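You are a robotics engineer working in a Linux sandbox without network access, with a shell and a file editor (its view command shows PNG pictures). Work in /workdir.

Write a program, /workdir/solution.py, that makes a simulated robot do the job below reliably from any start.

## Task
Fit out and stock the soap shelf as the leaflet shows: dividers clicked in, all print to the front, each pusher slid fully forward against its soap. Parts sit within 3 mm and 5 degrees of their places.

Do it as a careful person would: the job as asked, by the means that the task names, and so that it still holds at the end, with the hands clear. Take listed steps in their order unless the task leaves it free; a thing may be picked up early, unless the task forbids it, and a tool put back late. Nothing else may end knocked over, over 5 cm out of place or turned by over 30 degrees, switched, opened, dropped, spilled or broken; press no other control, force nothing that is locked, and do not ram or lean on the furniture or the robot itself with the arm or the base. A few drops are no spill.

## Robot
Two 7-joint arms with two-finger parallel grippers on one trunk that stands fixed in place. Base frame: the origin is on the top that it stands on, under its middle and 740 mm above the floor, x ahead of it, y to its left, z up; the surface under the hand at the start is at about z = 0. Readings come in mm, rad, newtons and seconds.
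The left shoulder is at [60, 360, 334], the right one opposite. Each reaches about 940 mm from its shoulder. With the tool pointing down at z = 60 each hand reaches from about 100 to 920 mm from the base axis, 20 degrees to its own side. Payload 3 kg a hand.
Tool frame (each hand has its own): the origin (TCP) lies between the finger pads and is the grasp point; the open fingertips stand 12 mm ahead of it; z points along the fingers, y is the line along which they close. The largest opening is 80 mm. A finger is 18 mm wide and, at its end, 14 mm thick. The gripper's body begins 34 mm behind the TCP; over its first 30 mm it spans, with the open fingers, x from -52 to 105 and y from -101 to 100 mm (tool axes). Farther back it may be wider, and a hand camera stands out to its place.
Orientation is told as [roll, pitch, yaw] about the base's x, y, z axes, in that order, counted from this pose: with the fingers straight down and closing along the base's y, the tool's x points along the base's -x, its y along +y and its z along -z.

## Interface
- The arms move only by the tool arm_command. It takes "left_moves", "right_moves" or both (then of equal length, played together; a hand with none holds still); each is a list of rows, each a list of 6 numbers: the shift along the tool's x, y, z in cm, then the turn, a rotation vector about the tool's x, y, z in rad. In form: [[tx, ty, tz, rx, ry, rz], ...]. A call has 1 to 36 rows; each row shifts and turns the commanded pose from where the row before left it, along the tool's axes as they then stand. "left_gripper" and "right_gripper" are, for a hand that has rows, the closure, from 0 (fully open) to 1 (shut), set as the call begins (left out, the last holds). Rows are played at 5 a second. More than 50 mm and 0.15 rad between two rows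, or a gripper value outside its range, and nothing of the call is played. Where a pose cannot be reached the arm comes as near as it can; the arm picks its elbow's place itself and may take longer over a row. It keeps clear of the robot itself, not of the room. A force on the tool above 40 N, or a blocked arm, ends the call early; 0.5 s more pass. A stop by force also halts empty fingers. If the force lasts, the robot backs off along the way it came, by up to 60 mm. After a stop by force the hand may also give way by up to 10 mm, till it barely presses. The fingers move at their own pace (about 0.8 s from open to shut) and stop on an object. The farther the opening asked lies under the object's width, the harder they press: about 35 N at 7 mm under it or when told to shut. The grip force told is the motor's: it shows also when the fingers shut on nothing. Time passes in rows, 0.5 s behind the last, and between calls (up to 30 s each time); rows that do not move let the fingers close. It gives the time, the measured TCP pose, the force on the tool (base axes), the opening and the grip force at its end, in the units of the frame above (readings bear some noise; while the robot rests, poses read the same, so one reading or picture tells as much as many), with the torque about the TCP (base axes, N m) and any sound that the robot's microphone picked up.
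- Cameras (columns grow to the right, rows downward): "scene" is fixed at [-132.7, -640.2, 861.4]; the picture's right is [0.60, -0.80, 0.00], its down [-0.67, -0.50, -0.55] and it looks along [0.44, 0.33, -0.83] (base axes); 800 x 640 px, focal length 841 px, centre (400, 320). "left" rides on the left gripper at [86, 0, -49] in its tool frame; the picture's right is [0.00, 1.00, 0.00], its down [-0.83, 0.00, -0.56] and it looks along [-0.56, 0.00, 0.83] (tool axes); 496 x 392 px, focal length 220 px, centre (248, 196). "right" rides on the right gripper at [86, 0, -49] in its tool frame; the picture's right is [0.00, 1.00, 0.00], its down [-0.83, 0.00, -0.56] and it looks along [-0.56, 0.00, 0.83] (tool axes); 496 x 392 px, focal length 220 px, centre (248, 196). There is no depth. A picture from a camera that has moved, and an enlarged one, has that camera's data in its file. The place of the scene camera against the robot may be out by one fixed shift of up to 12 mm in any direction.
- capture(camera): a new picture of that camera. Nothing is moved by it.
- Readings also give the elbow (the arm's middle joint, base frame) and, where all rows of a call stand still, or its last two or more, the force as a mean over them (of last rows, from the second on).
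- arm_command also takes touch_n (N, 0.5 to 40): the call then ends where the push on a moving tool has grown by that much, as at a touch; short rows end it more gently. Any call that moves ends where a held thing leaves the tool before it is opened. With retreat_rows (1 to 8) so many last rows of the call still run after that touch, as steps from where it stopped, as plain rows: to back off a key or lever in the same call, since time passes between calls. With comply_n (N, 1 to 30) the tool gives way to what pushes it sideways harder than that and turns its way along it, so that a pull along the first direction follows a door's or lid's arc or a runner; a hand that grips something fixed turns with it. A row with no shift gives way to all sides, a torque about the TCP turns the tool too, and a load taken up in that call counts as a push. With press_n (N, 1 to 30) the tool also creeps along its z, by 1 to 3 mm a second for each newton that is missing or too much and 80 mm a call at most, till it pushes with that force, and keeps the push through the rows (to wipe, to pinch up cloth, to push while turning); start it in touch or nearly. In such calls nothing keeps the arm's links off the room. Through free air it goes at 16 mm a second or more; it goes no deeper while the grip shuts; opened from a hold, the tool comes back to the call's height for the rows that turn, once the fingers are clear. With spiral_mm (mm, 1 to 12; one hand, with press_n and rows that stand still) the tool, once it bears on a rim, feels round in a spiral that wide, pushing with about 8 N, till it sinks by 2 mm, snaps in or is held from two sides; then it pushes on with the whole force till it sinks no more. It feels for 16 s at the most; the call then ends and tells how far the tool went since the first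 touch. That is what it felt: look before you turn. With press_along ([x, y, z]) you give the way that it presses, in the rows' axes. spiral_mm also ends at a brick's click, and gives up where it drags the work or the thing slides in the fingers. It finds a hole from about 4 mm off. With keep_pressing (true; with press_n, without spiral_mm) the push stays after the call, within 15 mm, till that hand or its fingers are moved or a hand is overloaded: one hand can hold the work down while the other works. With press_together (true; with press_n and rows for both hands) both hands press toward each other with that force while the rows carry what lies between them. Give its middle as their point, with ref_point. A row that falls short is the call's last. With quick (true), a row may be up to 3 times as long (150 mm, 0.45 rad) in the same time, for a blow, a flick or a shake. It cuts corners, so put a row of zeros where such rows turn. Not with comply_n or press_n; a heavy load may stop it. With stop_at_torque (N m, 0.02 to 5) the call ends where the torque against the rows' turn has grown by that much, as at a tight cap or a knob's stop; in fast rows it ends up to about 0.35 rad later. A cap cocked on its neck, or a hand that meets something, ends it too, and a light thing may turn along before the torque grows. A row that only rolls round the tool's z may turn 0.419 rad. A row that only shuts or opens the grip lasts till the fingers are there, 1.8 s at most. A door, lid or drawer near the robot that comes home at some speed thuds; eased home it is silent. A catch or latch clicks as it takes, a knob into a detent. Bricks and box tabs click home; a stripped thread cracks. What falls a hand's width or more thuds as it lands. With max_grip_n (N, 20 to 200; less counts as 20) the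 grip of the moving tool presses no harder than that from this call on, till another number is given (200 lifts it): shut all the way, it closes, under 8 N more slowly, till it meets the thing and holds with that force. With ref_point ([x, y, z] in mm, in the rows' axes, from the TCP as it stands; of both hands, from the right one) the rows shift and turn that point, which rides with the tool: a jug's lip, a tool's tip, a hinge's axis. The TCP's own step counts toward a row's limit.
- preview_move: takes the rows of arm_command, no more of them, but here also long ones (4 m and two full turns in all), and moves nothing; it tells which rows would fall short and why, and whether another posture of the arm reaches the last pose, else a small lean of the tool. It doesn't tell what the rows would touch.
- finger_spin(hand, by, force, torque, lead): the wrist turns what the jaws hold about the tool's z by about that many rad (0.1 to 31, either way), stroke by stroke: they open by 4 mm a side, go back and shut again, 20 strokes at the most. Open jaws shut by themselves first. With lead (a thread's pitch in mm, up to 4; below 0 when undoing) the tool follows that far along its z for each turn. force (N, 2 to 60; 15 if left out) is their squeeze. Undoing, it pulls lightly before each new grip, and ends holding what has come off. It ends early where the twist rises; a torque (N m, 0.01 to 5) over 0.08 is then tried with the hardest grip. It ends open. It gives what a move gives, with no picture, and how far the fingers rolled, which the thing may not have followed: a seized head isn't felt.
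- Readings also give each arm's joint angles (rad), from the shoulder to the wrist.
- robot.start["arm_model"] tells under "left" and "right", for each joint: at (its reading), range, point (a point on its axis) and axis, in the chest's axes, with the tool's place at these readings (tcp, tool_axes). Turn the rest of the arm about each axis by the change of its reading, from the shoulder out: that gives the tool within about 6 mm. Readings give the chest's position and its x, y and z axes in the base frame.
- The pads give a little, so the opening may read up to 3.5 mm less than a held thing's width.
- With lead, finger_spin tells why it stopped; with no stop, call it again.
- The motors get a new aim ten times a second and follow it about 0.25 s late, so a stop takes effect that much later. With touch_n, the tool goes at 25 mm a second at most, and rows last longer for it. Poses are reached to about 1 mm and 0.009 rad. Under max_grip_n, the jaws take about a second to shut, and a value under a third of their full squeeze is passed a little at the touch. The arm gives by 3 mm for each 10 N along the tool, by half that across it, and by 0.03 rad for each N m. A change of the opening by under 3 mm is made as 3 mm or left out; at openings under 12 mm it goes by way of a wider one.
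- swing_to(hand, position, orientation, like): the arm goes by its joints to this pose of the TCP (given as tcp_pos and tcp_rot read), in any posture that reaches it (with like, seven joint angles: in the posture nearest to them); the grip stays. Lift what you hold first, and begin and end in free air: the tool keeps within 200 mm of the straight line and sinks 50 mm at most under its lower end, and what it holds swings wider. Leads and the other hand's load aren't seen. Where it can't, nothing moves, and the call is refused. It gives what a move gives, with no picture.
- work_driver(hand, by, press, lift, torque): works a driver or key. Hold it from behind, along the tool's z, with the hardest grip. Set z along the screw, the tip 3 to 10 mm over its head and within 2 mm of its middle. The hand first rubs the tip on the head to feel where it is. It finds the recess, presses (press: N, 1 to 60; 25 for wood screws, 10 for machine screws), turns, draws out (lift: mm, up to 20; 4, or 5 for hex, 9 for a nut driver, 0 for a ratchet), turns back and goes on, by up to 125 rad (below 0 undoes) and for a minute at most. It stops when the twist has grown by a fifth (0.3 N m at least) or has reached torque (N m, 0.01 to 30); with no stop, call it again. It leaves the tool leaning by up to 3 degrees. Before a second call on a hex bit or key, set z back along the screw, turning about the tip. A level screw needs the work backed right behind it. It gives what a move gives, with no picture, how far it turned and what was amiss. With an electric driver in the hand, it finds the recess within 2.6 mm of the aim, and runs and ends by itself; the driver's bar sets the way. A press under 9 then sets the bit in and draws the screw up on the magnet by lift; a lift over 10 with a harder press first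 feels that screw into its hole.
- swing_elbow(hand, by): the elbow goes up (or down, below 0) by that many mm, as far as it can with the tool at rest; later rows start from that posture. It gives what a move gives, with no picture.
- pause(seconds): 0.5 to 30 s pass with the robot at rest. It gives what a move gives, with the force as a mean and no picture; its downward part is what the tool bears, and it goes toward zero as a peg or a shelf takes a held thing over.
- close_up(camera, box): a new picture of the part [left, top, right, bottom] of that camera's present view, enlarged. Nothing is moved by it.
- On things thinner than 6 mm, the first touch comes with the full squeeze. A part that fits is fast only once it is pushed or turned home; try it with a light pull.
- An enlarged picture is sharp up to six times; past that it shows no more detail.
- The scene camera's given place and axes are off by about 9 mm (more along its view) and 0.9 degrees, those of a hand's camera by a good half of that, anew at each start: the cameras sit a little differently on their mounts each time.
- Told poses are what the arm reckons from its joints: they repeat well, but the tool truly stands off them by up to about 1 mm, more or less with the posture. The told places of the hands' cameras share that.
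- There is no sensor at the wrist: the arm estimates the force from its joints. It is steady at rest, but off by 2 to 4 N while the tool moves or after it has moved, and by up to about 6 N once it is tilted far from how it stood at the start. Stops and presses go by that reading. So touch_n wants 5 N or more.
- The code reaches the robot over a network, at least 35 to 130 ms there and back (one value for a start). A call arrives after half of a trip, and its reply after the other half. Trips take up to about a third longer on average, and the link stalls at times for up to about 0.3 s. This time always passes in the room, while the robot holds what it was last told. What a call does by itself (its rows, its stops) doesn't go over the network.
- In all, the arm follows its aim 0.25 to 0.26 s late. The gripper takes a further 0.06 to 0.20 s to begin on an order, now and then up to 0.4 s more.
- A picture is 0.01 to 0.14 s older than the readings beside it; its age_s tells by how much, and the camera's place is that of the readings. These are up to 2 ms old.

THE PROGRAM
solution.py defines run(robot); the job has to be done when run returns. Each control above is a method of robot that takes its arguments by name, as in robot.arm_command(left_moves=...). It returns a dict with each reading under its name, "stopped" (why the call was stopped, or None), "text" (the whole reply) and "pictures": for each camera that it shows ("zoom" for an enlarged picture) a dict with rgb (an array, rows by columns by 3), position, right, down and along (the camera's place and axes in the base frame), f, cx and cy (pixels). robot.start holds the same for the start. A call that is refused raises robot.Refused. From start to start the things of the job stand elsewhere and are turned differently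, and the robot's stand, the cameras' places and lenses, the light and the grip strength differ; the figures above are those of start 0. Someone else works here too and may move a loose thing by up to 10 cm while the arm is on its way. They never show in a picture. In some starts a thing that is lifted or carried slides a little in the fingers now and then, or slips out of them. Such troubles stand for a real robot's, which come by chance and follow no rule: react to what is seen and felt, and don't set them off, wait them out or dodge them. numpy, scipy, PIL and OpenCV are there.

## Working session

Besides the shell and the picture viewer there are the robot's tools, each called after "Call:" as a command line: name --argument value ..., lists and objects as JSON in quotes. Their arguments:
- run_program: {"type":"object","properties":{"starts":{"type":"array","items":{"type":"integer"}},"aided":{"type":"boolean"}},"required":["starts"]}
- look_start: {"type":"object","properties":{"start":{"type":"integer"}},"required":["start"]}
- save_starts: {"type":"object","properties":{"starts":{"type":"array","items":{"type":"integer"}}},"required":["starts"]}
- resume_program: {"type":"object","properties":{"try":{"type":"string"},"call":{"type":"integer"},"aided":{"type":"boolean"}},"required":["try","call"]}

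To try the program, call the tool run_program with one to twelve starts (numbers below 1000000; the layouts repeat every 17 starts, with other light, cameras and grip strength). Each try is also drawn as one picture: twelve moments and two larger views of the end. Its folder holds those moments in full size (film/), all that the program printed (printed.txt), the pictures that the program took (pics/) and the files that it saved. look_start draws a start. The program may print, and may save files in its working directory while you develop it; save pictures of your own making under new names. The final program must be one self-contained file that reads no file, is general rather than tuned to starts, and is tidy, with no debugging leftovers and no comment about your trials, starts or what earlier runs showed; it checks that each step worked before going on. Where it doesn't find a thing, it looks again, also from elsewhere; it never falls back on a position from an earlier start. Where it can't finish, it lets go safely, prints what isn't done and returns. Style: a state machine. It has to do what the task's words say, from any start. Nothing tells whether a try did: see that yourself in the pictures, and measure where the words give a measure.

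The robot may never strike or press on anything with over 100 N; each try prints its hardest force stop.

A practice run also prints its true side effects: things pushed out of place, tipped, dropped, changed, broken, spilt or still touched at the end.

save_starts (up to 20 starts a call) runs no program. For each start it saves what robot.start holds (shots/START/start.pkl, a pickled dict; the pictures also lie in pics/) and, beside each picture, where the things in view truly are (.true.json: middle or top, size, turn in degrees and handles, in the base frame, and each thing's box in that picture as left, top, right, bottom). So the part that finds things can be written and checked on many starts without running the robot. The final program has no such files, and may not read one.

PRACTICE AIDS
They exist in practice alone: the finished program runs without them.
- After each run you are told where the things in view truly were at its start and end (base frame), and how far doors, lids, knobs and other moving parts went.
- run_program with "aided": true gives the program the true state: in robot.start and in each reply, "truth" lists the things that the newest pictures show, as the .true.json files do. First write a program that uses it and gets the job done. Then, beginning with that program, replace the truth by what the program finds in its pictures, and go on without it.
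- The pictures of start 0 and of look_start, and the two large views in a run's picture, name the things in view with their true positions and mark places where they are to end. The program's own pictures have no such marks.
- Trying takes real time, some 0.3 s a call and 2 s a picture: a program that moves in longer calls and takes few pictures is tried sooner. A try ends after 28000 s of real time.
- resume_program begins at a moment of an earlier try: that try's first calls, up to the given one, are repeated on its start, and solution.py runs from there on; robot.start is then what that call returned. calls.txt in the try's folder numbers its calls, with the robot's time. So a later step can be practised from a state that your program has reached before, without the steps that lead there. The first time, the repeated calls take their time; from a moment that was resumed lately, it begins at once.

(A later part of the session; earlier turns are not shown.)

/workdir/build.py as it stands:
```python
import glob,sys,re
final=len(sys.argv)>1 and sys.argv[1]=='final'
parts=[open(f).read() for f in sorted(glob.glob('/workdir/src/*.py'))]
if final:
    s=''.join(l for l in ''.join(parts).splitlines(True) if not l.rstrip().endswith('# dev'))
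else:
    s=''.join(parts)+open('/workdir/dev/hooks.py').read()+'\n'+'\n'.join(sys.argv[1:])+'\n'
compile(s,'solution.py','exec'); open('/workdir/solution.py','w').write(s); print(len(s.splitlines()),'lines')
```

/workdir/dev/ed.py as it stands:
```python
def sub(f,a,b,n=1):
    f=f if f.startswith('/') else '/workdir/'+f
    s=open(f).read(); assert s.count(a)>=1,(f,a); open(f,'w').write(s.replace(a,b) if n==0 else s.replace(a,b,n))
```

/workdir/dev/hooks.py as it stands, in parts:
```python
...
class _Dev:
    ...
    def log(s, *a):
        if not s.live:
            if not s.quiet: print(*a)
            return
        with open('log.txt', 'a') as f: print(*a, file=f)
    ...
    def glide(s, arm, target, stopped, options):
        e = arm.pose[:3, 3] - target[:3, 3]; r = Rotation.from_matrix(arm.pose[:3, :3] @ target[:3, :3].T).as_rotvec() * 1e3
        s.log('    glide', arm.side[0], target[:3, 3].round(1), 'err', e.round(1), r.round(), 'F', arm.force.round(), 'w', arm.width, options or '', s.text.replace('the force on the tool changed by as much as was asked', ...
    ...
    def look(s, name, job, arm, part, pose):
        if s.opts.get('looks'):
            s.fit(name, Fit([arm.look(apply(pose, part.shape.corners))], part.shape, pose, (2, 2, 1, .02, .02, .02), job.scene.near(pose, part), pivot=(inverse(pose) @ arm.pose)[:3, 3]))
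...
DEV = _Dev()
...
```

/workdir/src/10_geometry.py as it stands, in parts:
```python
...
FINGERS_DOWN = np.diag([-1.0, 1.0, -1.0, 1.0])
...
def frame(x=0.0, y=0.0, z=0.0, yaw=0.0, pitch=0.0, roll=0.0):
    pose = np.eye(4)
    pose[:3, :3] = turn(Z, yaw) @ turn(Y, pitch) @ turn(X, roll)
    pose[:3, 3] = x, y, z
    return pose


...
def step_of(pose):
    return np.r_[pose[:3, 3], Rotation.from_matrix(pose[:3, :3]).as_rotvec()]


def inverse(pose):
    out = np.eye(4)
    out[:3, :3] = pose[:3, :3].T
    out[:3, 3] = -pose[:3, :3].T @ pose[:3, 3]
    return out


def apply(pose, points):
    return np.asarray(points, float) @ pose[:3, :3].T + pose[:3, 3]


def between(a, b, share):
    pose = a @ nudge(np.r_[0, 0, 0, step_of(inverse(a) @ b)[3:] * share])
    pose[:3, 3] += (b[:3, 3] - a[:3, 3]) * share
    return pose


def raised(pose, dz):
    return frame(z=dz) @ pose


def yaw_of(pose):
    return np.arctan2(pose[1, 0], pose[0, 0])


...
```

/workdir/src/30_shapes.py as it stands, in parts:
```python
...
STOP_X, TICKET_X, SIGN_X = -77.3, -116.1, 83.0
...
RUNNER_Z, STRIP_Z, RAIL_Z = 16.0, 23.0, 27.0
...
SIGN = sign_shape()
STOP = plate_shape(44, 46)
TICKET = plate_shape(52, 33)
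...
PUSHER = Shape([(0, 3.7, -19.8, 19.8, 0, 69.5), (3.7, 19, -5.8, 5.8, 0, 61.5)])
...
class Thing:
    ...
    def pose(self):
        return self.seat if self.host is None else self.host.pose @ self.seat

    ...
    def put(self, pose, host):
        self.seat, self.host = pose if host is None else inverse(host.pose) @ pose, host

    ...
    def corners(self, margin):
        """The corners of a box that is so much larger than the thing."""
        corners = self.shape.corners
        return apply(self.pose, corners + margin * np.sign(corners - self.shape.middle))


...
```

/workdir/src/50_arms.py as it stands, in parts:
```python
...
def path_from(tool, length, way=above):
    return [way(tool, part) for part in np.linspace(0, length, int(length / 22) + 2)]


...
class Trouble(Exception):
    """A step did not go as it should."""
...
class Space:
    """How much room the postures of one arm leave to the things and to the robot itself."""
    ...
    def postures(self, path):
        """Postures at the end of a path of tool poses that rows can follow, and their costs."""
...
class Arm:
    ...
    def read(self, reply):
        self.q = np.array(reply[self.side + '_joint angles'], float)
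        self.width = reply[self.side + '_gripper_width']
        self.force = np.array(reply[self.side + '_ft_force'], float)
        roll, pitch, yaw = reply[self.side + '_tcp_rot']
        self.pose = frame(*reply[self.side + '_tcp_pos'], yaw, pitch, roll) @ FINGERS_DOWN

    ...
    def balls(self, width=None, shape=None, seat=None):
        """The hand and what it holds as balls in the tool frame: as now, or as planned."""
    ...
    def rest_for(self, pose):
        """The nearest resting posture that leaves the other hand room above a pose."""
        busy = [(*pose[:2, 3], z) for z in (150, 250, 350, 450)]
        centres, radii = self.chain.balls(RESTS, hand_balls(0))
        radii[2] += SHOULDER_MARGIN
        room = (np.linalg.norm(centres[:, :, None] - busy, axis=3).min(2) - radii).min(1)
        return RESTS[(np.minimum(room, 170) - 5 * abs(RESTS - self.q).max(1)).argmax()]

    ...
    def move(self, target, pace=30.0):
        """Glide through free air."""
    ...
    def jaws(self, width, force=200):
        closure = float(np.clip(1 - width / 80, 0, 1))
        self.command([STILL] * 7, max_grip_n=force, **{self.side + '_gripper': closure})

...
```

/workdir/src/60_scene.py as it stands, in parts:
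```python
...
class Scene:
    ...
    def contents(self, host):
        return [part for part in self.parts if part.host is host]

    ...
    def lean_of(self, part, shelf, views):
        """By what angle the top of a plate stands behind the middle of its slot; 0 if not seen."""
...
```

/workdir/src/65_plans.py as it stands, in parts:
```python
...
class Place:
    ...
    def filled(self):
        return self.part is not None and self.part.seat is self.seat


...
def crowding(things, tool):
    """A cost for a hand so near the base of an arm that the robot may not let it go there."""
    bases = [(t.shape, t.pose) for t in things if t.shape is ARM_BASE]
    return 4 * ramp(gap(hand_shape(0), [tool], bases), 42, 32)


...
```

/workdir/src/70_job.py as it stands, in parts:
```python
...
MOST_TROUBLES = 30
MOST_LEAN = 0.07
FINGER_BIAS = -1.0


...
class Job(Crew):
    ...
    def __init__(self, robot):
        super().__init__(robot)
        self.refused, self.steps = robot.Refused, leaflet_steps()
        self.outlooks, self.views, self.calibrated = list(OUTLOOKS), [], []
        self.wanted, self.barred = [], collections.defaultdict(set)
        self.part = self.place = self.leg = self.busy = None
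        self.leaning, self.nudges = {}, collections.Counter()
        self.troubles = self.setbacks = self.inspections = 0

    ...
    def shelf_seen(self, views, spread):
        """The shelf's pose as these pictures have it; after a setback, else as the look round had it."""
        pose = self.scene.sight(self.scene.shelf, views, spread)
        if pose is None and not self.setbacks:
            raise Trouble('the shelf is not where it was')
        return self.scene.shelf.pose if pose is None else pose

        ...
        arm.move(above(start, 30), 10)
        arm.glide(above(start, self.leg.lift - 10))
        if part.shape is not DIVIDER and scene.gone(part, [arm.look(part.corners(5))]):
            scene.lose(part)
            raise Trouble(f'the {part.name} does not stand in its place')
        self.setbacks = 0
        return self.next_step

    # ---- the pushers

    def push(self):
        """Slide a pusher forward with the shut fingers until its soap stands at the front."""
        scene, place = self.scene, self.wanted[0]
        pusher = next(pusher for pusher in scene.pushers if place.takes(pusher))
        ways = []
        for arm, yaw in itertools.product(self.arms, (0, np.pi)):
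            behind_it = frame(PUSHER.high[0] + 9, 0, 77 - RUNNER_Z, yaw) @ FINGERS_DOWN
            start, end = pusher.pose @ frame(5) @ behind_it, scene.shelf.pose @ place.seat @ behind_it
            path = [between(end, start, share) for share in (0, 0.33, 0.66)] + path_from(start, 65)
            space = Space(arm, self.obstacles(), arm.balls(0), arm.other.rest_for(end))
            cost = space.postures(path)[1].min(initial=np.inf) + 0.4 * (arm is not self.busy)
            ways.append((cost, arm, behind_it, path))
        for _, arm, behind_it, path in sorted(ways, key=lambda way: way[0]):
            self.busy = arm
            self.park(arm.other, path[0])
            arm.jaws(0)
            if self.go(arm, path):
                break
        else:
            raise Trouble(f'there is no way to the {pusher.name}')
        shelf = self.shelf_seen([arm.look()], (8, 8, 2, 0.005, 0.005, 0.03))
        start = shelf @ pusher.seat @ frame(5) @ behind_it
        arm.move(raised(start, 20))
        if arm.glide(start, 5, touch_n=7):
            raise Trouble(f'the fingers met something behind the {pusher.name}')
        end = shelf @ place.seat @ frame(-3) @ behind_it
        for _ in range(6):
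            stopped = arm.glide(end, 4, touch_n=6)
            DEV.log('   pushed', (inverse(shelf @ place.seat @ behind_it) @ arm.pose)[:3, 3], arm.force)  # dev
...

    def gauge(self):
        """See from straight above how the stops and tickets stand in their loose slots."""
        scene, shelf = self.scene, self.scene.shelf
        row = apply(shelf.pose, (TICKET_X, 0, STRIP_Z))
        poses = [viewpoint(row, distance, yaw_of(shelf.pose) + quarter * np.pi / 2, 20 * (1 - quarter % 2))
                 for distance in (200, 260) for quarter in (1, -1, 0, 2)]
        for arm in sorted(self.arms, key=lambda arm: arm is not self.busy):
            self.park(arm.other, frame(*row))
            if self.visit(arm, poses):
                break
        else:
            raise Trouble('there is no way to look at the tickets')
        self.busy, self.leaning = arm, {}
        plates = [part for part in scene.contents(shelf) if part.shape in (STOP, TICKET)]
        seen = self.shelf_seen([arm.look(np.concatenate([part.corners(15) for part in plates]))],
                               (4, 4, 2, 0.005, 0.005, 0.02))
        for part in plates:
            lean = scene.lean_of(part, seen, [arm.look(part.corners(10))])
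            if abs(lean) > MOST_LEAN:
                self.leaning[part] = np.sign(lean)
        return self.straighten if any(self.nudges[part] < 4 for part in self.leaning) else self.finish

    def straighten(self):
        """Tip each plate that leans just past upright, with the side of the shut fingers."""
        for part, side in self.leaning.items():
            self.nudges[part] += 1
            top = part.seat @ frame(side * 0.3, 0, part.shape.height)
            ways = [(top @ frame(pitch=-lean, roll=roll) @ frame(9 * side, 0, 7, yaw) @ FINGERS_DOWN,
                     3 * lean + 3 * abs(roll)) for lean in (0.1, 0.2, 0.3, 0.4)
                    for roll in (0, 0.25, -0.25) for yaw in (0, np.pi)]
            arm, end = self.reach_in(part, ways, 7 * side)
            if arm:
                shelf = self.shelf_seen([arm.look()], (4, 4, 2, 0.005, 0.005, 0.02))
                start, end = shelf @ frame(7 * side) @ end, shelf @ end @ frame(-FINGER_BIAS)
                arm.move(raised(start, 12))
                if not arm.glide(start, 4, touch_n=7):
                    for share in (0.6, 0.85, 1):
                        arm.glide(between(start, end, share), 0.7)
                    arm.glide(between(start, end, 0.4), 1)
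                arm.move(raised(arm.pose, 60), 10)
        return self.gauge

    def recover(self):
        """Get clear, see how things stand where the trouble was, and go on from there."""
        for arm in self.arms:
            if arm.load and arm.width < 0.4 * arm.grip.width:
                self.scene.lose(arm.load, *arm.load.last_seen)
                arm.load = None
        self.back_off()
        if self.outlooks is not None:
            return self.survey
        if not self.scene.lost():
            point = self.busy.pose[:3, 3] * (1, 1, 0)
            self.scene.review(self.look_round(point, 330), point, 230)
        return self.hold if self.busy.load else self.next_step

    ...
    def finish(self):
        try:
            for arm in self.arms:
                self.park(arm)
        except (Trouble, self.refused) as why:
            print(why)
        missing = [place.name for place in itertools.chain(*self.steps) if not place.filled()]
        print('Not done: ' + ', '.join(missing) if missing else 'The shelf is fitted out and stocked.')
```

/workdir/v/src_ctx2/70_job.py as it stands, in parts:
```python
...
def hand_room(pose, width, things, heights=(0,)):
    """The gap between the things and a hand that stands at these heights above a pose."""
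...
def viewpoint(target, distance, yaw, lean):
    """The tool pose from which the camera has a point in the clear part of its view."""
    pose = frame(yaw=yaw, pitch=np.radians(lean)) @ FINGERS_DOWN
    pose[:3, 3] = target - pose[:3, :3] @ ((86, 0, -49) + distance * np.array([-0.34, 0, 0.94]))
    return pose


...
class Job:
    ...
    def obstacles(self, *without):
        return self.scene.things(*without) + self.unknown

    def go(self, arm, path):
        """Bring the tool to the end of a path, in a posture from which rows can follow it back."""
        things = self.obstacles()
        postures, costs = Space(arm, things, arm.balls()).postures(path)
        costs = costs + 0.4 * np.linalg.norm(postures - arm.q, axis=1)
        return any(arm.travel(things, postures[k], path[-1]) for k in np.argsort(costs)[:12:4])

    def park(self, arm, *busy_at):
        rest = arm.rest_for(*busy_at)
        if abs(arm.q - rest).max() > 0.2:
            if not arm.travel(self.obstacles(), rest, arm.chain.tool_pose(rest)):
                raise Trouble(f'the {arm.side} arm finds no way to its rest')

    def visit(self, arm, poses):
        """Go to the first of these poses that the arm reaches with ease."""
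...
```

```bash
cd /workdir && cat > dev/e40.py <<'EOF'
from ed import sub
sub('src/70_job.py', '''        ways = []
        for arm, yaw in itertools.product(self.arms, (0, np.pi)):
            behind_it = frame(PUSHER.high[0] + 9, 0, 77 - RUNNER_Z, yaw) @ FINGERS_DOWN
            start, end = pusher.pose @ frame(5) @ behind_it, scene.shelf.pose @ place.seat @ behind_it
            path = [between(end, start, share) for share in (0, 0.33, 0.66)] + path_from(start, 65)
            space = Space(arm, self.obstacles(), arm.balls(0), arm.other.rest_for(end))
            cost = space.postures(path)[1].min(initial=np.inf) + 0.4 * (arm is not self.busy)
            ways.append((cost, arm, behind_it, path))
        for _, arm, behind_it, path in sorted(ways, key=lambda way: way[0]):
            self.busy = arm
            self.park(arm.other, path[0])
            arm.jaws(0)
            if self.go(arm, path):
                break
        else:
            raise Trouble(f'there is no way to the {pusher.name}')
        shelf = self.shelf_seen''', '''        ways = []
        for yaw in (0, np.pi):
            behind_it = frame(PUSHER.high[0] + 9, 0, 77 - RUNNER_Z, yaw) @ FINGERS_DOWN
            start, end = pusher.pose @ frame(5) @ behind_it, scene.shelf.pose @ place.seat @ behind_it
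            path = [between(end, start, share) for share in (0, 0.33, 0.66)] + path_from(start, 65)
            ways.append((0, path, behind_it))
        arm, behind_it = self.reach_in(ways)
        if not arm:
            raise Trouble(f'there is no way to the {pusher.name}')
        shelf = self.shelf_seen''')
sub('src/70_job.py', '''    # ---- the pushers

''', '''    # ---- with the shut fingers

    def reach_in(self, ways):
        """Bring a shut hand to the top of the easiest way: a cost, a path out and a tool pose.

        Gives the arm and that pose, or nothing twice.
        """
        things, options = self.obstacles(), []
        for arm, (cost, path, tool) in itertools.product(self.arms, ways):
            space = Space(arm, things, arm.balls(0), arm.other.rest_for(path[0]))
            cost += space.postures(path)[1].min(initial=np.inf) + crowding(things, path[0])
            if np.isfinite(cost):
                options.append((cost + 0.4 * (arm is not self.busy), arm, path, tool))
        for _, arm, path, tool in sorted(options, key=lambda option: option[0])[:6]:
            self.busy = arm
            self.park(arm.other, path[0])
            arm.jaws(0)
            if self.go(arm, path):
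                return arm, tool
        return None, None

''')
old = open('/workdir/src/70_job.py').read()
a = old.index('    def straighten(self):'); b = old.index('    def recover(self):')
new = '''    def straighten(self):
        """Tip each plate that leans just past upright, with the side of the shut fingers."""
        scene = self.scene
        for part, side in self.leaning.items():
            self.nudges[part] += 1
            ways, below_top, aside = [], 5 * (side < 0), frame(7 * side)
            for lean, roll, yaw in itertools.product((0.1, 0.2, 0.3, 0.4), (0, 0.25, -0.25), (0, np.pi)):
                tool = (part.seat @ frame(0.5 * side, 0, part.shape.height - below_top, 0, -lean, roll)
                        @ frame(9 * side, 0, 7 + below_top, yaw) @ FINGERS_DOWN)
                end, start = scene.shelf.pose @ tool, scene.shelf.pose @ aside @ tool
                if min(hand_room(self.obstacles(part), pose, 0, (0, 20, 45)) for pose in (start, end)) > 2:
                    ways.append((3 * lean + 3 * abs(roll), [end, *path_from(start, 75)], tool))
            arm, tool = self.reach_in(ways)
            if arm:
                shelf = self.shelf_seen([arm.look()], (4, 4, 2, 0.005, 0.005, 0.02))
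                start, end = shelf @ aside @ tool, shelf @ tool @ frame(SEEN_SHORT)
                arm.move(raised(start, 12))
                if not arm.glide(start, 4, touch_n=7):
                    arm.glide(end, 0.7, touch_n=7)
                    DEV.log('   nudged', part.name, side, (inverse(shelf @ part.seat) @ arm.pose)[:3, 3], step_of(tool)[3:])  # dev
                    arm.glide(between(start, end, 0.3), 1)
                arm.move(raised(arm.pose, 70), 10)
        return self.gauge

'''
open('/workdir/src/70_job.py','w').write(old[:a]+new+old[b:])
sub('src/70_job.py', '''MOST_LEAN = 0.07
FINGER_BIAS = -1.0
''', '''MOST_LEAN = 0.07
SEEN_SHORT = 1.0                   # things lie this much farther along the tool's x than they look
''')
sub('src/70_job.py', '''        missing = [place.name for place in itertools.chain(*self.steps) if not place.filled()]
''', '''        missing = [place.name for place in itertools.chain(*self.steps) if not place.filled()]
        missing += [f'{part.name} (it leans)' for part in self.leaning]
''')
EOF
cd dev && python3 e40.py && cd .. && ls runs | tail -12 && ls runs/030_start16 | grep state | tail -5 && tail -5 runs/030_start16/calls.txt && grep -c refused runs/030_start16/log.txt; cat dev/hooks.py | head -120
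```

```text
025_start15
026_start4
027_start4
028_start4
029_start4
030_start13
030_start16
030_start3
030_start4
030_start6
030_start9
031_start4
830 1168.1 s swing_to
831 1169.9 s swing_to
832 1171.7 s swing_to
833 1171.7 s capture
834 1171.8 s capture
7


import pickle as _pk, time as _time, os as _os
from PIL import Image as _Image, ImageDraw as _Draw
np.set_printoptions(precision=2, suppress=True, linewidth=200)
class _Dev:
    n = 0; t = 0.0; truth = None; live = False; calls = 0; opts = {}; quiet = False
    def start(s, robot):
        s.live = True; s.t0 = _time.time(); s.robot = robot
        s.truth = robot.start.get('truth')
        _pk.dump(robot.start, open('start.pkl', 'wb'))
    def log(s, *a):
        if not s.live:
            if not s.quiet: print(*a)
            return
        with open('log.txt', 'a') as f: print(*a, file=f)
    def reply(s, arm, r):
        s.t = r['time_s']; s.calls += 1
        keep = [l for l in r['text'].split('\n') if not l.startswith(('left_', 'right_', 'time_s', 'chest', 'left joints', 'right joints')) and l.strip()]
        s.text = ' | '.join(keep)
    def glide(s, arm, target, stopped, options):
        e = arm.pose[:3, 3] - target[:3, 3]; r = Rotation.from_matrix(arm.pose[:3, :3] @ target[:3, :3].T).as_rotvec() * 1e3
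        s.log('    glide', arm.side[0], target[:3, 3].round(1), 'err', e.round(1), r.round(), 'F', arm.force.round(), 'w', arm.width, options or '', s.text.replace('the force on the tool changed by as much as was asked', 'TOUCH').split('; the commanded')[0][:200])
    def swing(s, arm, q, pose, stopped):
        dq = abs(arm.q - q).max()
        if dq > 0.05 or stopped or len(s.text) > 150: s.log('    swing', arm.side[0], pose[:3, 3].round(), q, 'dq %.2f' % dq, stopped or '', s.text[:250])
    def refused(s, arm, space, why, q):
        c, r = arm.chain.balls(q[None], space.on_tool); d = cdist(c[0], space.other_centres) - space.other_radii - r[:, None]
        s.log('refused', str(why)[:24], arm.side[0], arm.q, q, 'other', arm.other.q, 'room %.0f' % space.room(q[None])[0], 'gap %.0f' % d.min(), [int(k) for k in np.unravel_index(d.argmin(), d.shape)])
    def verdict(s, job):
        try: s.robot.capture(camera='scene')
        except Exception: pass
        r = s.robot.capture(camera='scene'); T = r.get('truth')
        if not T: return
        _pk.dump(T, open('end_truth.pkl', 'wb')); out = []; shelf = job.scene.shelf.pose
        for step in job.steps:
            for pl in step:
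                if pl.shape is PUSHER: continue
                kind = {DIVIDER: 'divider', STOP: 'front stop', SIGN: 'sign', BOX: '%s soap box' % pl.flavour, TICKET: '%s soap ticket' % pl.flavour}[pl.shape]
                seat = pl.seat.copy()
                if pl.shape is BOX: seat[0, 3] = -56 if 'first' in pl.name else -24
                want = apply(shelf @ seat, pl.shape.middle); c = [t for t in T if kind in t['name'] and 'centre' in t]
                t = min(c, key=lambda t: np.linalg.norm(t['centre'] - want)) if c else None
                if t is None or np.linalg.norm(t['centre'] - want) > 25: out.append(pl.name + ' ?'); continue
                d = t['centre'] - want; yaw = (t['yaw'] + 90 - np.degrees(yaw_of(shelf)) + 180) % 360 - 180
                if pl.shape in (DIVIDER, STOP): yaw = (yaw + 90) % 180 - 90
                if np.linalg.norm(d) > 2.4 or t['tilt'] > 3 or abs(yaw) > 3: out.append('%s %s tilt %s yaw %.0f' % (pl.name, d.round(1), t['tilt'], yaw))
        s.log('VERDICT', out)
    def state(s, job, state):
        s.log('== %s  call %d t=%.0f real=%.0f' % (state.__name__, s.count, s.t, _time.time() - getattr(s, 't0', 0)))
        if s.live and state.__name__ not in ('survey', 'calibrate', 'take_stock'): _snapshot(job, state)
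    def found(s, thing, pose):
        if pose is not None and thing.shape in (DIVIDER, STOP, SIGN, BOX, TICKET) and thing.seat is not None: s.held(thing)
        s.log('  found', thing.name, None if pose is None else (pose[:3, 3].round(1), round(float(np.degrees(yaw_of(pose))), 1)))
    def pack(s, v):
        return dict(rgb=v.rgb, tool=v.tool, f=v.f, centre=v.centre, hands=v.hands, mount=v.camera.mount, table=v.camera.table)
    def fit(s, name, fit, save=True):
        s.n += 1
        s.log('   fit %03d' % s.n, name, 'sup %.2f n %d' % (fit.support, fit.visible), 'd', fit.change[:3], (fit.change[3:] * 1e3).round(1))
        if s.live and save:
            shape = [k for k, v in globals().items() if v is fit.shape]
            _pk.dump(dict(views=[s.pack(v) for v in fit.views], shape=shape[0] if shape else None, guess=fit.guess, pose=fit.pose, spread=fit.spread, blocks=fit.blocks, pivot=fit.pivot,
                          points=fit.shape.points, ways=fit.shape.ways, own=fit.shape.placed(np.eye(4))), open('f%03d_%s.pkl' % (s.n, name.replace(' ', '_')), 'wb'))
    def true_of(s, part):
        kind = {DIVIDER: 'divider', STOP: 'front stop', SIGN: 'sign', BOX: '%s soap box' % part.flavour, TICKET: '%s soap ticket' % part.flavour}[part.shape]
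        c = [t for t in s.truth or [] if kind in t['name'] and 'centre' in t]
        return min(c, key=lambda t: np.linalg.norm(t['centre'] - part.middle())) if c else None
    def held(s, part):
        t = s.true_of(part)
        if t:
            d = (t['centre'] - part.middle()) @ part.pose[:3, :3]
            s.log('   TRUE', part.name, 'd', d.round(1), 'tilt', t['tilt'], 'believed %.1f' % np.degrees(np.arccos(min(1, part.pose[2, 2]))), 'OFF' if np.linalg.norm(d) > 2.5 else '')
    def offset(s, job): return np.eye(4)
    def look(s, name, job, arm, part, pose):
        if s.opts.get('looks'):
            s.fit(name, Fit([arm.look(apply(pose, part.shape.corners))], part.shape, pose, (2, 2, 1, .02, .02, .02), job.scene.near(pose, part), pivot=(inverse(pose) @ arm.pose)[:3, 3]))
    def views(s, name, views):
        if s.live: _pk.dump(dict(views=[s.pack(v) for v in views]), open('v_%s.pkl' % name, 'wb'))
    def scene(s, job):
        s.views('survey', job.views)
        if s.live: _pk.dump([(t.name, t.pose) for t in job.scene.things()], open('scene.pkl', 'wb'))
DEV = _Dev()

class _Counting:
    def __init__(s, robot): s._r = robot; s.start = robot.start; s.Refused = robot.Refused
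    def __getattr__(s, name):
        f = getattr(s._r, name)
        def call(*a, **k):
            DEV.count += 1
            r = f(*a, **k)
            if 'truth' in r and r['truth']: DEV.truth = r['truth']
            return r
        return call
DEV.count = 0
def _named():
    return {id(v): k for k, v in globals().items() if isinstance(v, (type, Shape)) and not k.startswith('_') and getattr(v, '__module__', '').split('.')[0] not in ('scipy', 'builtins')}
def _snapshot(job, state):
    names = _named()
    class P(_pk.Pickler):
        def persistent_id(s, o):
            if isinstance(o, _Counting): return 'ROBOT'
            if isinstance(o, View): return 'NONE'
            return names.get(id(o))
    with open('s%04d_%s.pkl' % (DEV.count, state.__name__), 'wb') as f: P(f).dump((job, state.__name__, DEV.count, DEV.n))
def _restore(path, robot):
    class U(_pk.Unpickler):
        def persistent_load(s, k): return robot if k == 'ROBOT' else None if k == 'NONE' else globals()[k]
    job, name, DEV.count, DEV.n = U(open(path, 'rb')).load()
    return job, name
def run(robot):
    DEV.start(robot); robot = _Counting(robot)
    if 'resume' in DEV.opts:
        job, name = _restore(DEV.opts['resume'], robot)
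        for k, v in DEV.opts.get('set', {}).items(): setattr(job, k, v)
        if 'script' in DEV.opts: return DEV.opts['script'](job)
        job.run(getattr(job, DEV.opts.get('state', name)))
    else:
        job = Job(robot)
        if 'script' in DEV.opts:
            state = job.survey
```

```bash
cd /workdir && sed -n 120,200p dev/hooks.py; ls runs/030_start16 | grep '^s[0-9]' | tail -4; grep -n '^==\|refused' runs/030_start16/log.txt | cut -c1-60 | tail -8; ls runs/030_start13 | grep '^s[0-9]' | tail -3;  grep -c refused runs/030_start13/log.txt; tail -2 runs/030_start13/calls.txt; ls runs/030_start3 | grep '^s[0-9]' | tail -3;  grep -c refused runs/030_start3/log.txt; tail -2 runs/030_start3/calls.txt; cat dev/ends.py
```

```text
            state = job.survey
            while state != job.next_step: state = state()
            return DEV.opts['script'](job)
        job.run(job.survey)
    DEV.verdict(job)
_print = print
def print(*a, **k):
    if DEV.live and 'file' not in k:
        DEV.log('PRINT', *a)
        if not str(a[0]).endswith('trying again'): _print(*a)
    else: _print(*a, **k)
s0815_release.pkl
s0819_inspect.pkl
s0819_next_step.pkl
s0835_finish.pkl
806:== grasp  call 760 t=1069 real=560
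814:== hold  call 767 t=1080 real=565
818:== carry  call 768 t=1080 real=565
819:== insert  call 771 t=1083 real=567
888:== release  call 815 t=1135 real=600
892:== next_step  call 819 t=1141 real=603
893:== inspect  call 819 t=1141 real=603
910:== finish  call 835 t=1163 real=612
s0934_inspect.pkl
s0934_next_step.pkl
s0952_finish.pkl
24
933 1385.4 s capture
934 1385.6 s capture
s0964_inspect.pkl
s0964_next_step.pkl
s0985_finish.pkl
28
961 1381.0 s capture
962 1381.1 s capture
import pickle,glob,sys,numpy as np
for f in sorted(glob.glob('/workdir/runs/%s*/end_truth.pkl'%(sys.argv[1] if len(sys.argv)>1 else ''))):
    T=pickle.load(open(f,'rb')); D=[t for t in T if 'divider' in t['name'] and t['centre'][2]>35]
    if not D: continue
    x0=np.mean([t['centre'][0] for t in D]); o=[]
    for key,dx in(('ticket',-116.1),('front stop',-77.3),('offer sign',83),('box',None)):
        for t in sorted([t for t in T if key in t['name'] and 'centre' in t],key=lambda t:t['centre'][1]):
            if dx is not None: o.append('%s %+.1f/%s'%(key[:2],t['centre'][0]-x0-dx,t['tilt']))
    print(f.split('/')[-2],x0,' '.join(o))
print([t for t in T if 'sign' in t['name'] or 'ticket' in t['name']][:3])
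```

```bash
cd /workdir && python3 build.py "DEV.opts=dict(resume='/workdir/runs/030_start16/s0835_finish.pkl',state='gauge',set=dict(leaning={},nudges=collections.Counter()))" && python3 -c "import ast;ast.parse(open('solution.py').read())"
```

```text
2631 lines
```

Call:
resume_program --try "030_start16" --call 828 --aided true

```text
start 16: the program ran to its end; ended at 1220 s after 49 calls; force stops 0; side effects: none; picture: runs/032_start16/film.png
truly, at the start (base frame, mm): front stop middle [338.0, -241.0, 27.0], turned -96.0 degrees; rose soap ticket middle [259.0, -233.0, 21.0], turned -96.0 degrees; rose soap box middle [307.0, 528.0, 44.0], turned -30.0 degrees; rose soap box middle [122.0, 154.0, 44.0], turned 170.0 degrees; front stop middle [378.0, -245.0, 27.0], turned -96.0 degrees; lemon soap ticket middle [298.0, -237.0, 21.0], turned -96.0 degrees; lemon soap box middle [271.0, 427.0, 44.0], turned 128.0 degrees; lemon soap box middle [232.0, 316.0, 44.0], turned 32.0 degrees; front stop middle [418.0, -249.0, 27.0], turned -96.0 degrees; ocean soap ticket middle [219.0, -229.0, 21.0], turned -96.0 degrees; ocean soap box middle [404.0, 317.0, 44.0], turned -131.0 degrees; ocean soap box middle [530.0, 450.0, 44.0], turned -24.0 degrees; offer sign middle [449.0, 474.0, 82.0], turned -92.0 degrees; divider middle [318.0, -38.0, 30.0], turned -90.0 degrees; divider middle [318.0, -74.0, 30.0], turned -90.0 degrees; divider middle [318.0, -110.0, 30.0], turned -90.0 degrees
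truly, at the end (base frame, mm): front stop middle [272.0, 151.0, 35.0], turned -90.0 degrees; rose soap ticket middle [234.0, 217.0, 29.0], turned -90.0 degrees; rose soap box middle [293.0, 217.0, 60.0], turned -90.0 degrees; rose soap box middle [325.0, 217.0, 60.0], turned -90.0 degrees; front stop middle [271.0, 217.0, 35.0], turned -90.0 degrees; lemon soap ticket middle [232.0, 150.0, 29.0], turned -90.0 degrees; lemon soap box middle [325.0, 151.0, 60.0], turned -90.0 degrees; lemon soap box middle [293.0, 152.0, 60.0], turned -90.0 degrees; front stop middle [272.0, 84.0, 35.0], turned -90.0 degrees; ocean soap ticket middle [233.0, 84.0, 29.0], turned -90.0 degrees; ocean soap box middle [325.0, 84.0, 60.0], turned -90.0 degrees; ocean soap box middle [293.0, 86.0, 60.0], turned -90.0 degrees; offer sign middle [427.0, 151.0, 89.0], turned -90.0 degrees; divider middle [349.0, 118.0, 38.0], turned -90.0 degrees; divider middle [349.0, 184.0, 38.0], turned -90.0 degrees; divider middle [349.0, 52.0, 38.0], turned -90.0 degrees
The shelf is fitted out and stocked.
```

```bash
cd /workdir && grep -v 'swing\|refused' runs/032_start16/log.txt | cut -c1-170; python3 dev/ends.py 032 | head -1
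```

```text
== gauge  call 835 t=0 real=0
   fit 198 shelf sup 0.92 n 527 d [-0.41  0.52 -0.5 ] [ 0.5 -0.4  1.9]
   fit 199 lean front stop sup 0.97 n 163 d [-0.03  0.33  0.23] [-0.1 17.9  0.1]
   LEAN front stop 0.8 true 0
   fit 200 lean front stop sup 0.80 n 187 d [0.09 1.08 0.19] [-0.8  7.5  4.9]
   LEAN front stop 0.4 true 0
   fit 201 lean front stop sup 0.88 n 192 d [-0.11 -0.77  0.  ] [-0.1 12.1  0.8]
   LEAN front stop 0.4 true 0
   fit 202 lean ocean ticket sup 0.83 n 200 d [ 0.29 -0.64  0.04] [  1.  166.7  -2. ]
   LEAN ocean ticket 7.1 true 8
   fit 203 lean rose ticket sup 0.87 n 205 d [ 0.39  0.57 -0.02] [-0.4 69.6  1.2]
   LEAN rose ticket 3.5 true 4
   fit 204 lean lemon ticket sup 0.81 n 199 d [ 0.23 -0.56  0.06] [ -0.1 166.9  -2.7]
   LEAN lemon ticket 7.0 true 8
== straighten  call 847 t=1168 real=6
   shelf hidden
    glide r [249.2  84.9  64.9] err [ 0.8 -0.2  1.2] [ 0. -1. -1.] F [-1. -0.  2.] w 0.0  
    glide r [249.2  84.9  52.9] err [ 0.4 -0.4 -0.3] [-2. -1. -1.] F [-1. -1.  2.] w 0.0 {'touch_n': 7} 
    glide r [243.2  84.8  53. ] err [ 0.1 -0.1 -0.4] [ 4.  8. -1.] F [-0. -1.  1.] w 0.0 {'touch_n': 7} 
   nudged ocean ticket 1.0 [ 9.84 -0.13 40.6 ] [-3.14  0.   -0.16]
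    glide r [247.4  84.8  52.9] err [-0.2  0.3  0.6] [-1. -1. -1.] F [-1. -0. -0.] w 0.0  
    glide r [247.2  85.1 123.5] err [-0.3 -0.5 -0.6] [0. 0. 0.] F [-1.  0. -1.] w 0.0  
   shelf hidden
    glide r [248.9 150.9  64.9] err [ 0.2 -0.1 -0.1] [-2. -1.  2.] F [-1. -1.  2.] w 0.0  
    glide r [248.9 150.9  52.9] err [ 0.6  0.4 -0.1] [-2. -1.  2.] F [ 1. -2.  2.] w 0.0 {'touch_n': 7} 
    glide r [242.9 150.8  53. ] err [-0.6  0.3  0.2] [ 2.  4. -3.] F [-0.  1.  0.] w 0.0 {'touch_n': 7} 
   nudged lemon ticket 1.0 [ 9.16  0.28 41.2 ] [-3.14  0.   -0.16]
    glide r [247.1 150.8  52.9] err [-0.6 -0.5 -0.6] [ 2.  4. -3.] F [-1. -1.  1.] w 0.0  
    glide r [246.5 150.3 122.3] err [-0.4 -0.3  0. ] [0. 0. 0.] F [-0. -0.  0.] w 0.0  
== gauge  call 870 t=1210 real=19
   fit 205 shelf sup 0.94 n 485 d [ 0.23 -1.25 -0.16] [-0.2 -0.8 -8.6]
   fit 206 lean front stop sup 0.82 n 190 d [0.19 1.21 0.26] [-0.8 12.5  1. ]
   LEAN front stop 0.8 true 0
   fit 207 lean front stop sup 0.95 n 139 d [-0.21  1.48  0.21] [-0.2 -3.  -0.9]
   LEAN front stop -0.4 true 0
   fit 208 lean front stop sup 0.88 n 150 d [-0.11 -0.35  0.26] [1.  9.9 1.6]
   LEAN front stop 0.3 true 0
   fit 209 lean ocean ticket sup 0.75 n 161 d [-0.26  0.26 -0.02] [  0.1 -30.5   0.7]
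   LEAN ocean ticket -1.7 true 0
   fit 210 lean rose ticket sup 0.86 n 183 d [0.19 1.28 0.24] [-0.5 58.7 -0.9]
   LEAN rose ticket 2.7 true 4
   fit 211 lean lemon ticket sup 0.85 n 183 d [-0.18 -0.67 -0.05] [  0.  -38.5  -0.3]
   LEAN lemon ticket -1.8 true 0
== finish  call 880 t=1215 real=23
PRINT The shelf is fitted out and stocked.
VERDICT ['divider ?', 'rose ticket [0.4 0.5 0.5] tilt 4 yaw 0', 'sign [-5.5  1.2 -0.5] tilt 4 yaw 0']
032_start16 349.0 ti +0.1/0 ti -0.9/0 ti +1.1/4 fr +0.3/0 fr +0.3/0 fr -0.7/0 of -5.0/4
```

```bash
cd /workdir && python3 dev/ends.py 030 | head -6 | cut -c1-200; grep VERDICT runs/030_start16/log.txt; sed -n '819,892p' runs/030_start16/log.txt | grep -v 'swing\|refused' | cut -c1-190 | head -90
```

```text
030_start13 349.0 ti +1.1/4 ti +1.1/2 ti +1.1/3 fr -0.7/0 fr -0.7/0 fr +0.3/0 of +1.0/0
030_start16 349.0 ti +2.1/8 ti +1.1/7 ti +1.1/8 fr -0.7/2 fr +0.3/0 fr -0.7/0 of +1.0/1
030_start3 350.0 ti +0.1/0 ti +1.1/4 ti +0.1/0 fr -0.7/3 fr +0.3/0 fr +1.3/5 of +0.0/0
030_start4 300.0 ti +49.1/0 ti +0.1/0 ti +10.1/90 fr +0.3/0 fr +0.3/0 of +40.0/1
030_start6 300.3333333333333 ti +33.8/0 ti +2.8/21 ti +1.8/8 fr -0.0/0 fr -0.0/0 fr -0.0/0 of -7.3/1
030_start9 350.0 ti +157.1/90 ti -70.9/0 ti +8.1/0 fr -0.7/4 fr -0.7/0 fr -0.7/3 of +16.0/1
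VERDICT ['divider ?', 'rose ticket [ 0.6  0.5 -0.5] tilt 8 yaw -0', 'ocean ticket [ 1.3 -0.5 -0.5] tilt 8 yaw -0', 'lemon ticket [ 0.4 -0.5 -0.5] tilt 7 yaw -0']
== insert  call 771 t=1083 real=567
   fit 169 shelf sup 0.82 n 162 d [-0.48 -0.68 -0.95] [-0.3 -0.8 -0. ]
   TRUE sign d [ 0.5 -4.2  0.2] tilt 0 believed 0.2 OFF
   fit 170 held sign sup 0.94 n 430 d [-0.53 -0.    1.41] [ 0.3 19.   6.8]
    glide l [431.6 150.6 182.5] err [ 0.5 -0.6  0.6] [0. 1. 4.] F [ 0. -2.  1.] w 3.1  
   fit 171 shelf sup 0.80 n 248 d [ 0.23  0.79 -0.09] [ 0.   0.4 -1. ]
   TRUE sign d [-0.1 -4.2 -0.3] tilt 0 believed 0.0 OFF
   fit 172 held sign sup 0.94 n 429 d [-0.53 -0.01  1.18] [ 0.5 17.6  5.9]
   fit 173 wide sign sup 1.00 n 429 d [-0.58 -0.    5.53] [22.5 17.4  4.8]
    glide l [432.  151.3 178.2] err [ 0.7  0.2 -0. ] [-0. -0.  5.] F [ 1. -2.  2.] w 3.1  
    glide l [432.  151.3 176.2] err [-0.7 -0.2 -0. ] [-0. -0. -4.] F [ 1. -1. -0.] w 3.1  
    glide l [432.  151.3 174.7] err [ 0.2  0.3 -0.1] [-0. -0.  5.] F [-0. -0. -1.] w 3.1  
    glide l [432.2 151.6 155.2] err [ 0.1 -0.5 17.5] [0. 0. 0.] F [-0. -0.  1.] w 3.1 {'touch_n': 7} stopped in row 4 (left hand): TOUCH
   touched sign (0, 0) [ 0.34 -0.2  14.48] 15.0
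    glide l [432.3 151.1 165.7] err [0.8 0.4 6.8] [0. 0. 0.] F [ 0. -1.  0.] w 3.1 {'touch_n': 13, 'comply_n': 1} stopped in row 7 (left hand): TOUCH
   complied [ 1.14  0.2  14.28]
    glide l [433.1 151.5 180.5] err [0.2 0.  0. ] [0. 0. 0.] F [ 0. -0. -2.] w 3.1  
   TRUE sign d [-0.3 -4.7 -0.7] tilt 0 believed 0.0 OFF
   fit 174 held sign sup 0.94 n 429 d [-0.54 -0.01  1.24] [ 0.5 17.3  5.7]
   fit 175 wide sign sup 1.00 n 429 d [-0.58 -0.    5.85] [20.8 16.8  4.6]
    glide l [432.  152.9 178.2] err [-0.   0.   0.2] [-0. -0.  5.] F [ 0. -1. -1.] w 3.1  
    glide l [432.  152.9 176.2] err [-0.  -0.1 -0. ] [-0. -0. -4.] F [ 0. -0.  0.] w 3.1  
    glide l [432.  152.9 174.7] err [ 0.1 -0.2 -0.1] [-0. -0. -4.] F [ 0. -0. -0.] w 3.1  
    glide l [432.1 152.7 155.2] err [ 0.2  0.  17.5] [0. 0. 0.] F [ 1. -1.  1.] w 3.1 {'touch_n': 7} stopped in row 3 (left hand): TOUCH
   touched sign (0, 1.6) [ 0.35  1.4  14.48] 15.0
    glide l [432.3 152.7 165.7] err [0.6 0.6 6.7] [ 2. -0.  0.] F [ 1. -1. -0.] w 3.1 {'touch_n': 13, 'comply_n': 1} stopped in row 7 (left hand): TOUCH
   complied [ 0.95  2.29 14.18]
    glide l [432.9 153.3 180.4] err [ 0.1 -0.1 -0.4] [-2.  0.  0.] F [-0. -1. -2.] w 3.1  
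   TRUE sign d [ 0.  -4.4 -0.2] tilt 0 believed 0.0 OFF
   fit 176 held sign sup 0.94 n 425 d [-0.54 -0.01  1.32] [ 0.6 17.8  5.9]
   fit 177 wide sign sup 1.00 n 425 d [-0.6  -0.    6.17] [19.3 17.1  4.8]
    glide l [432.  149.7 178.2] err [-0.2 -0.4  0.9] [-0. -0. -4.] F [-1. -0. -1.] w 3.1  
    glide l [432.  149.7 176.2] err [1.2 0.2 2.4] [-5.  2.  4.] F [-2.  1.  7.] w 3.1  
    glide l [432.  149.7 174.7] err [ 0.7 -0.2  3.8] [-4. -4.  5.] F [-2.  2. 14.] w 3.1  
    glide l [432.7 149.5 155.2] err [-0.5  0.1 23.4] [-1.  2. -0.] F [-1. -0.  2.] w 3.1 {'touch_n': 7} stopped in row 3 (left hand): TOUCH
   touched sign (0, -1.6) [ 0.53 -2.43 20.38] 15.0
    glide l [432.2 149.6 171.6] err [ 0.4 -0.9  7. ] [7. 2. 1.] F [-1. -2.  2.] w 3.1 {'touch_n': 13, 'comply_n': 1} stopped in row 7 (left hand): TOUCH
   complied [ 0.62 -2.31 20.38]
    glide l [432.6 148.7 186.6] err [ 0.1  0.1 -0.5] [ 0. -2. -1.] F [-0. -0. -2.] w 3.1  
   TRUE sign d [ 0.1 -4.1 -0.2] tilt 0 believed 0.2 OFF
   fit 178 held sign sup 0.94 n 429 d [-0.52 -0.01  1.37] [ 1.2 19.2  5.9]
   fit 179 wide sign sup 0.99 n 429 d [-0.52 -6.87  5.37] [23.  17.3  5.2]
    glide l [433.6 151.3 178.2] err [-0.1  0.3  0.2] [ 2. -0.  5.] F [ 0. -1. -1.] w 3.1  
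    glide l [433.6 151.3 176.2] err [-0.   0.3  0.2] [-7.  4. -5.] F [ 0. -0. -0.] w 3.1  
    glide l [433.6 151.3 174.7] err [-0.4 -0.5 -0. ] [ 2. -0. -4.] F [-0. -0.  0.] w 3.1  
    glide l [433.2 150.8 155.2] err [ 0.6  0.1 17.4] [0. 0. 0.] F [ 0. -1.  1.] w 3.1 {'touch_n': 7} stopped in row 4 (left hand): TOUCH
   touched sign (1.6, 0) [ 1.84 -0.11 14.38] 15.0
    glide l [433.8 150.9 165.6] err [ 0.2 -0.2  6.8] [-0. -0.  2.] F [ 0. -0.  1.] w 3.1 {'touch_n': 13, 'comply_n': 1} stopped in row 7 (left hand): TOUCH
   complied [ 2.04 -0.31 14.18]
    glide l [434.  150.7 180.4] err [ 0.  -0.1  0.5] [ 0. -2. -2.] F [-0. -1. -3.] w 3.1  
   TRUE sign d [-0.1 -3.9 -0. ] tilt 0 believed 0.2 OFF
   fit 180 held sign sup 0.94 n 429 d [-0.52 -0.01  1.49] [ 1.4 19.   6.1]
    glide l [430.4 151.3 178.2] err [ 0.1  0.3 -0.3] [ 2. -0. -4.] F [-0. -1. -2.] w 3.1  
    glide l [430.4 151.3 176.2] err [ 0.2 -0.1 -0. ] [ 2. -0.  5.] F [-1. -1. -2.] w 3.1  
    glide l [430.4 151.3 174.7] err [0.2 0.  0.4] [ 2. -0.  5.] F [-1. -1. -1.] w 3.1  
    glide l [430.6 151.3 155.2] err [ 0.   0.1 17.4] [0. 0. 0.] F [-0. -0.  1.] w 3.1 {'touch_n': 7} stopped in row 3 (left hand): TOUCH
   touched sign (-1.6, 0) [-1.36  0.4  14.38] 15.0
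    glide l [430.6 151.4 165.6] err [0.4 0.  6.9] [-3. -0. -5.] F [ 0. -0.  1.] w 3.1 {'touch_n': 13, 'comply_n': 1} stopped in row 7 (left hand): TOUCH
   complied [-0.96 -0.04 14.28]
    glide l [431.  151.4 180.5] err [ 0.  -0.1 -0.5] [0. 0. 0.] F [ 0. -1. -2.] w 3.1  
   TRUE sign d [-0.  -4.4 -0.2] tilt 0 believed 0.1 OFF
   fit 181 held sign sup 0.92 n 429 d [-0.55 -0.01  1.27] [ 0.7 17.3  6.4]
   fit 182 wide sign sup 0.98 n 429 d [-0.59  0.    6.02] [22.3 16.8  5.2]
    glide l [432.  154.7 178.2] err [-0.2  0.3  0.3] [-1. -0. -0.] F [ 1. -1. -1.] w 3.1  
    glide l [432.  154.7 176.2] err [ 0.4 -0.2  0.3] [-1. -0. -0.] F [ 0.  0. -1.] w 3.1  
    glide l [432.  154.7 174.7] err [-0.2  0.3  0.1] [-1. -0. -0.] F [-0. -0. -0.] w 3.1  
    glide l [431.8 155.  155.2] err [ 0.6 -0.2  3.4] [ 1.  0. -0.] F [ 0. -0. -0.] w 3.1 {'touch_n': 7} stopped in row 11 (left hand): TOUCH
   touched sign (0, 3.4) [0.46 3.5  0.38] 15.0
   seated [0.46 3.5  0.38] stopped in row 11 (left hand): the force
== release  call 815 t=1135 real=600
    glide l [432.4 154.8 188.6] err [-0.2  0.3  0. ] [0. 0. 0.] F [-0. -0. -1.] w 12.1  
    glide l [432.4 154.8 261.6] err [ 0.3 -0.7 -0.1] [0. 0. 0.] F [ 0. -0. -1.] w 12.1  
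   fit 183 review sign sup 0.94 n 486 d [ 3.71 -1.55  0.71] [ 16.8 -12.1  -0.2]
== next_step  call 819 t=1141 real=603
```

View /workdir/runs/032_start16/film.png

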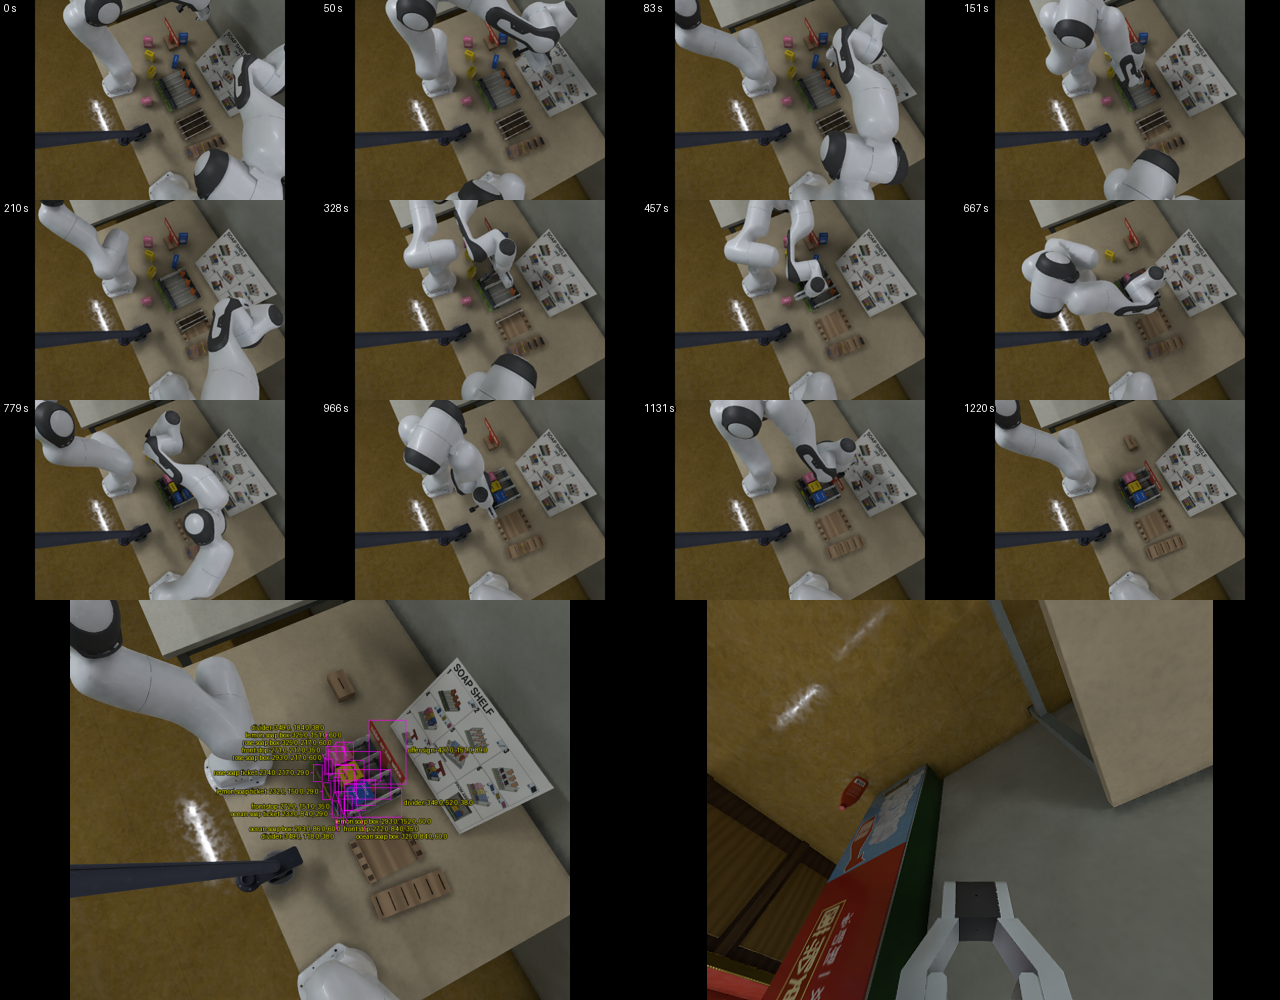

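```bash
cd /workdir && cat > dev/e41.py <<'EOF'
from ed import sub
old = open('/workdir/src/70_job.py').read()
a = old.index('    def gauge(self):'); b = old.index('    def straighten(self):')
new = '''    def gauge(self):
        """See from straight above how the plates stand in their loose slots."""
        scene, shelf = self.scene, self.scene.shelf
        self.leaning = {}
        for shapes, x, z in (((STOP, TICKET), TICKET_X, STRIP_Z), ((SIGN,), SIGN_X, 130)):
            plates = [part for part in scene.contents(shelf) if part.shape in shapes]
            arm = self.hover(apply(shelf.pose, (x, 0, z)), yaw_of(shelf.pose))
            seen = self.shelf_seen([arm.look(np.concatenate([part.corners(15) for part in plates]))],
                                   (4, 4, 2, 0.005, 0.005, 0.02))
            for part in plates:
                lean = scene.lean_of(part, seen, [arm.look(part.corners(10))])
                if abs(lean) > min(MOST_LEAN, MOST_TOP_OFFSET / part.shape.height):
                    self.leaning[part] = lean
        return self.straighten if any(self.tipped[part] < 4 for part in self.leaning) else self.finish

    def hover(self, point, yaw):
        """Bring a camera straight over a point, and give its arm."""
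        poses = [viewpoint(point, distance, yaw + quarter * np.pi / 2, 20 * (1 - quarter % 2))
                 for distance in (200, 260) for quarter in (1, -1, 0, 2)]
        for arm in sorted(self.arms, key=lambda arm: arm is not self.busy):
            self.park(arm.other, frame(*point))
            if self.visit(arm, poses):
                self.busy = arm
                return arm
        raise Trouble('there is no way to look down on the shelf')

'''
open('/workdir/src/70_job.py','w').write(old[:a]+new+old[b:])
sub('src/70_job.py', '''        """Tip each plate that leans just past upright, with the side of the shut fingers."""
        scene = self.scene
        for part, side in self.leaning.items():
            self.nudges[part] += 1
            ways,''', '''        """Tip each small plate that leans just past upright; the sign has to be put in anew."""
        scene = self.scene
        for part, side in self.leaning.items():
            self.tipped[part] += 1
            if part.shape is SIGN:
                part.put(part.pose @ frame(pitch=side), None)
                return self.next_step
            side = np.sign(side)
            ways,''')
sub('src/70_job.py', 'self.leaning, self.nudges =', 'self.leaning, self.tipped =')
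sub('src/70_job.py', 'MOST_LEAN = 0.07\n', 'MOST_LEAN, MOST_TOP_OFFSET = 0.06, 4.0\n')
EOF
cd dev && python3 e41.py && cd .. && python3 build.py "DEV.opts=dict(resume='/workdir/runs/030_start16/s0835_finish.pkl',state='gauge',set=dict(leaning={},tipped=collections.Counter()))"
```

```text
2639 lines
```

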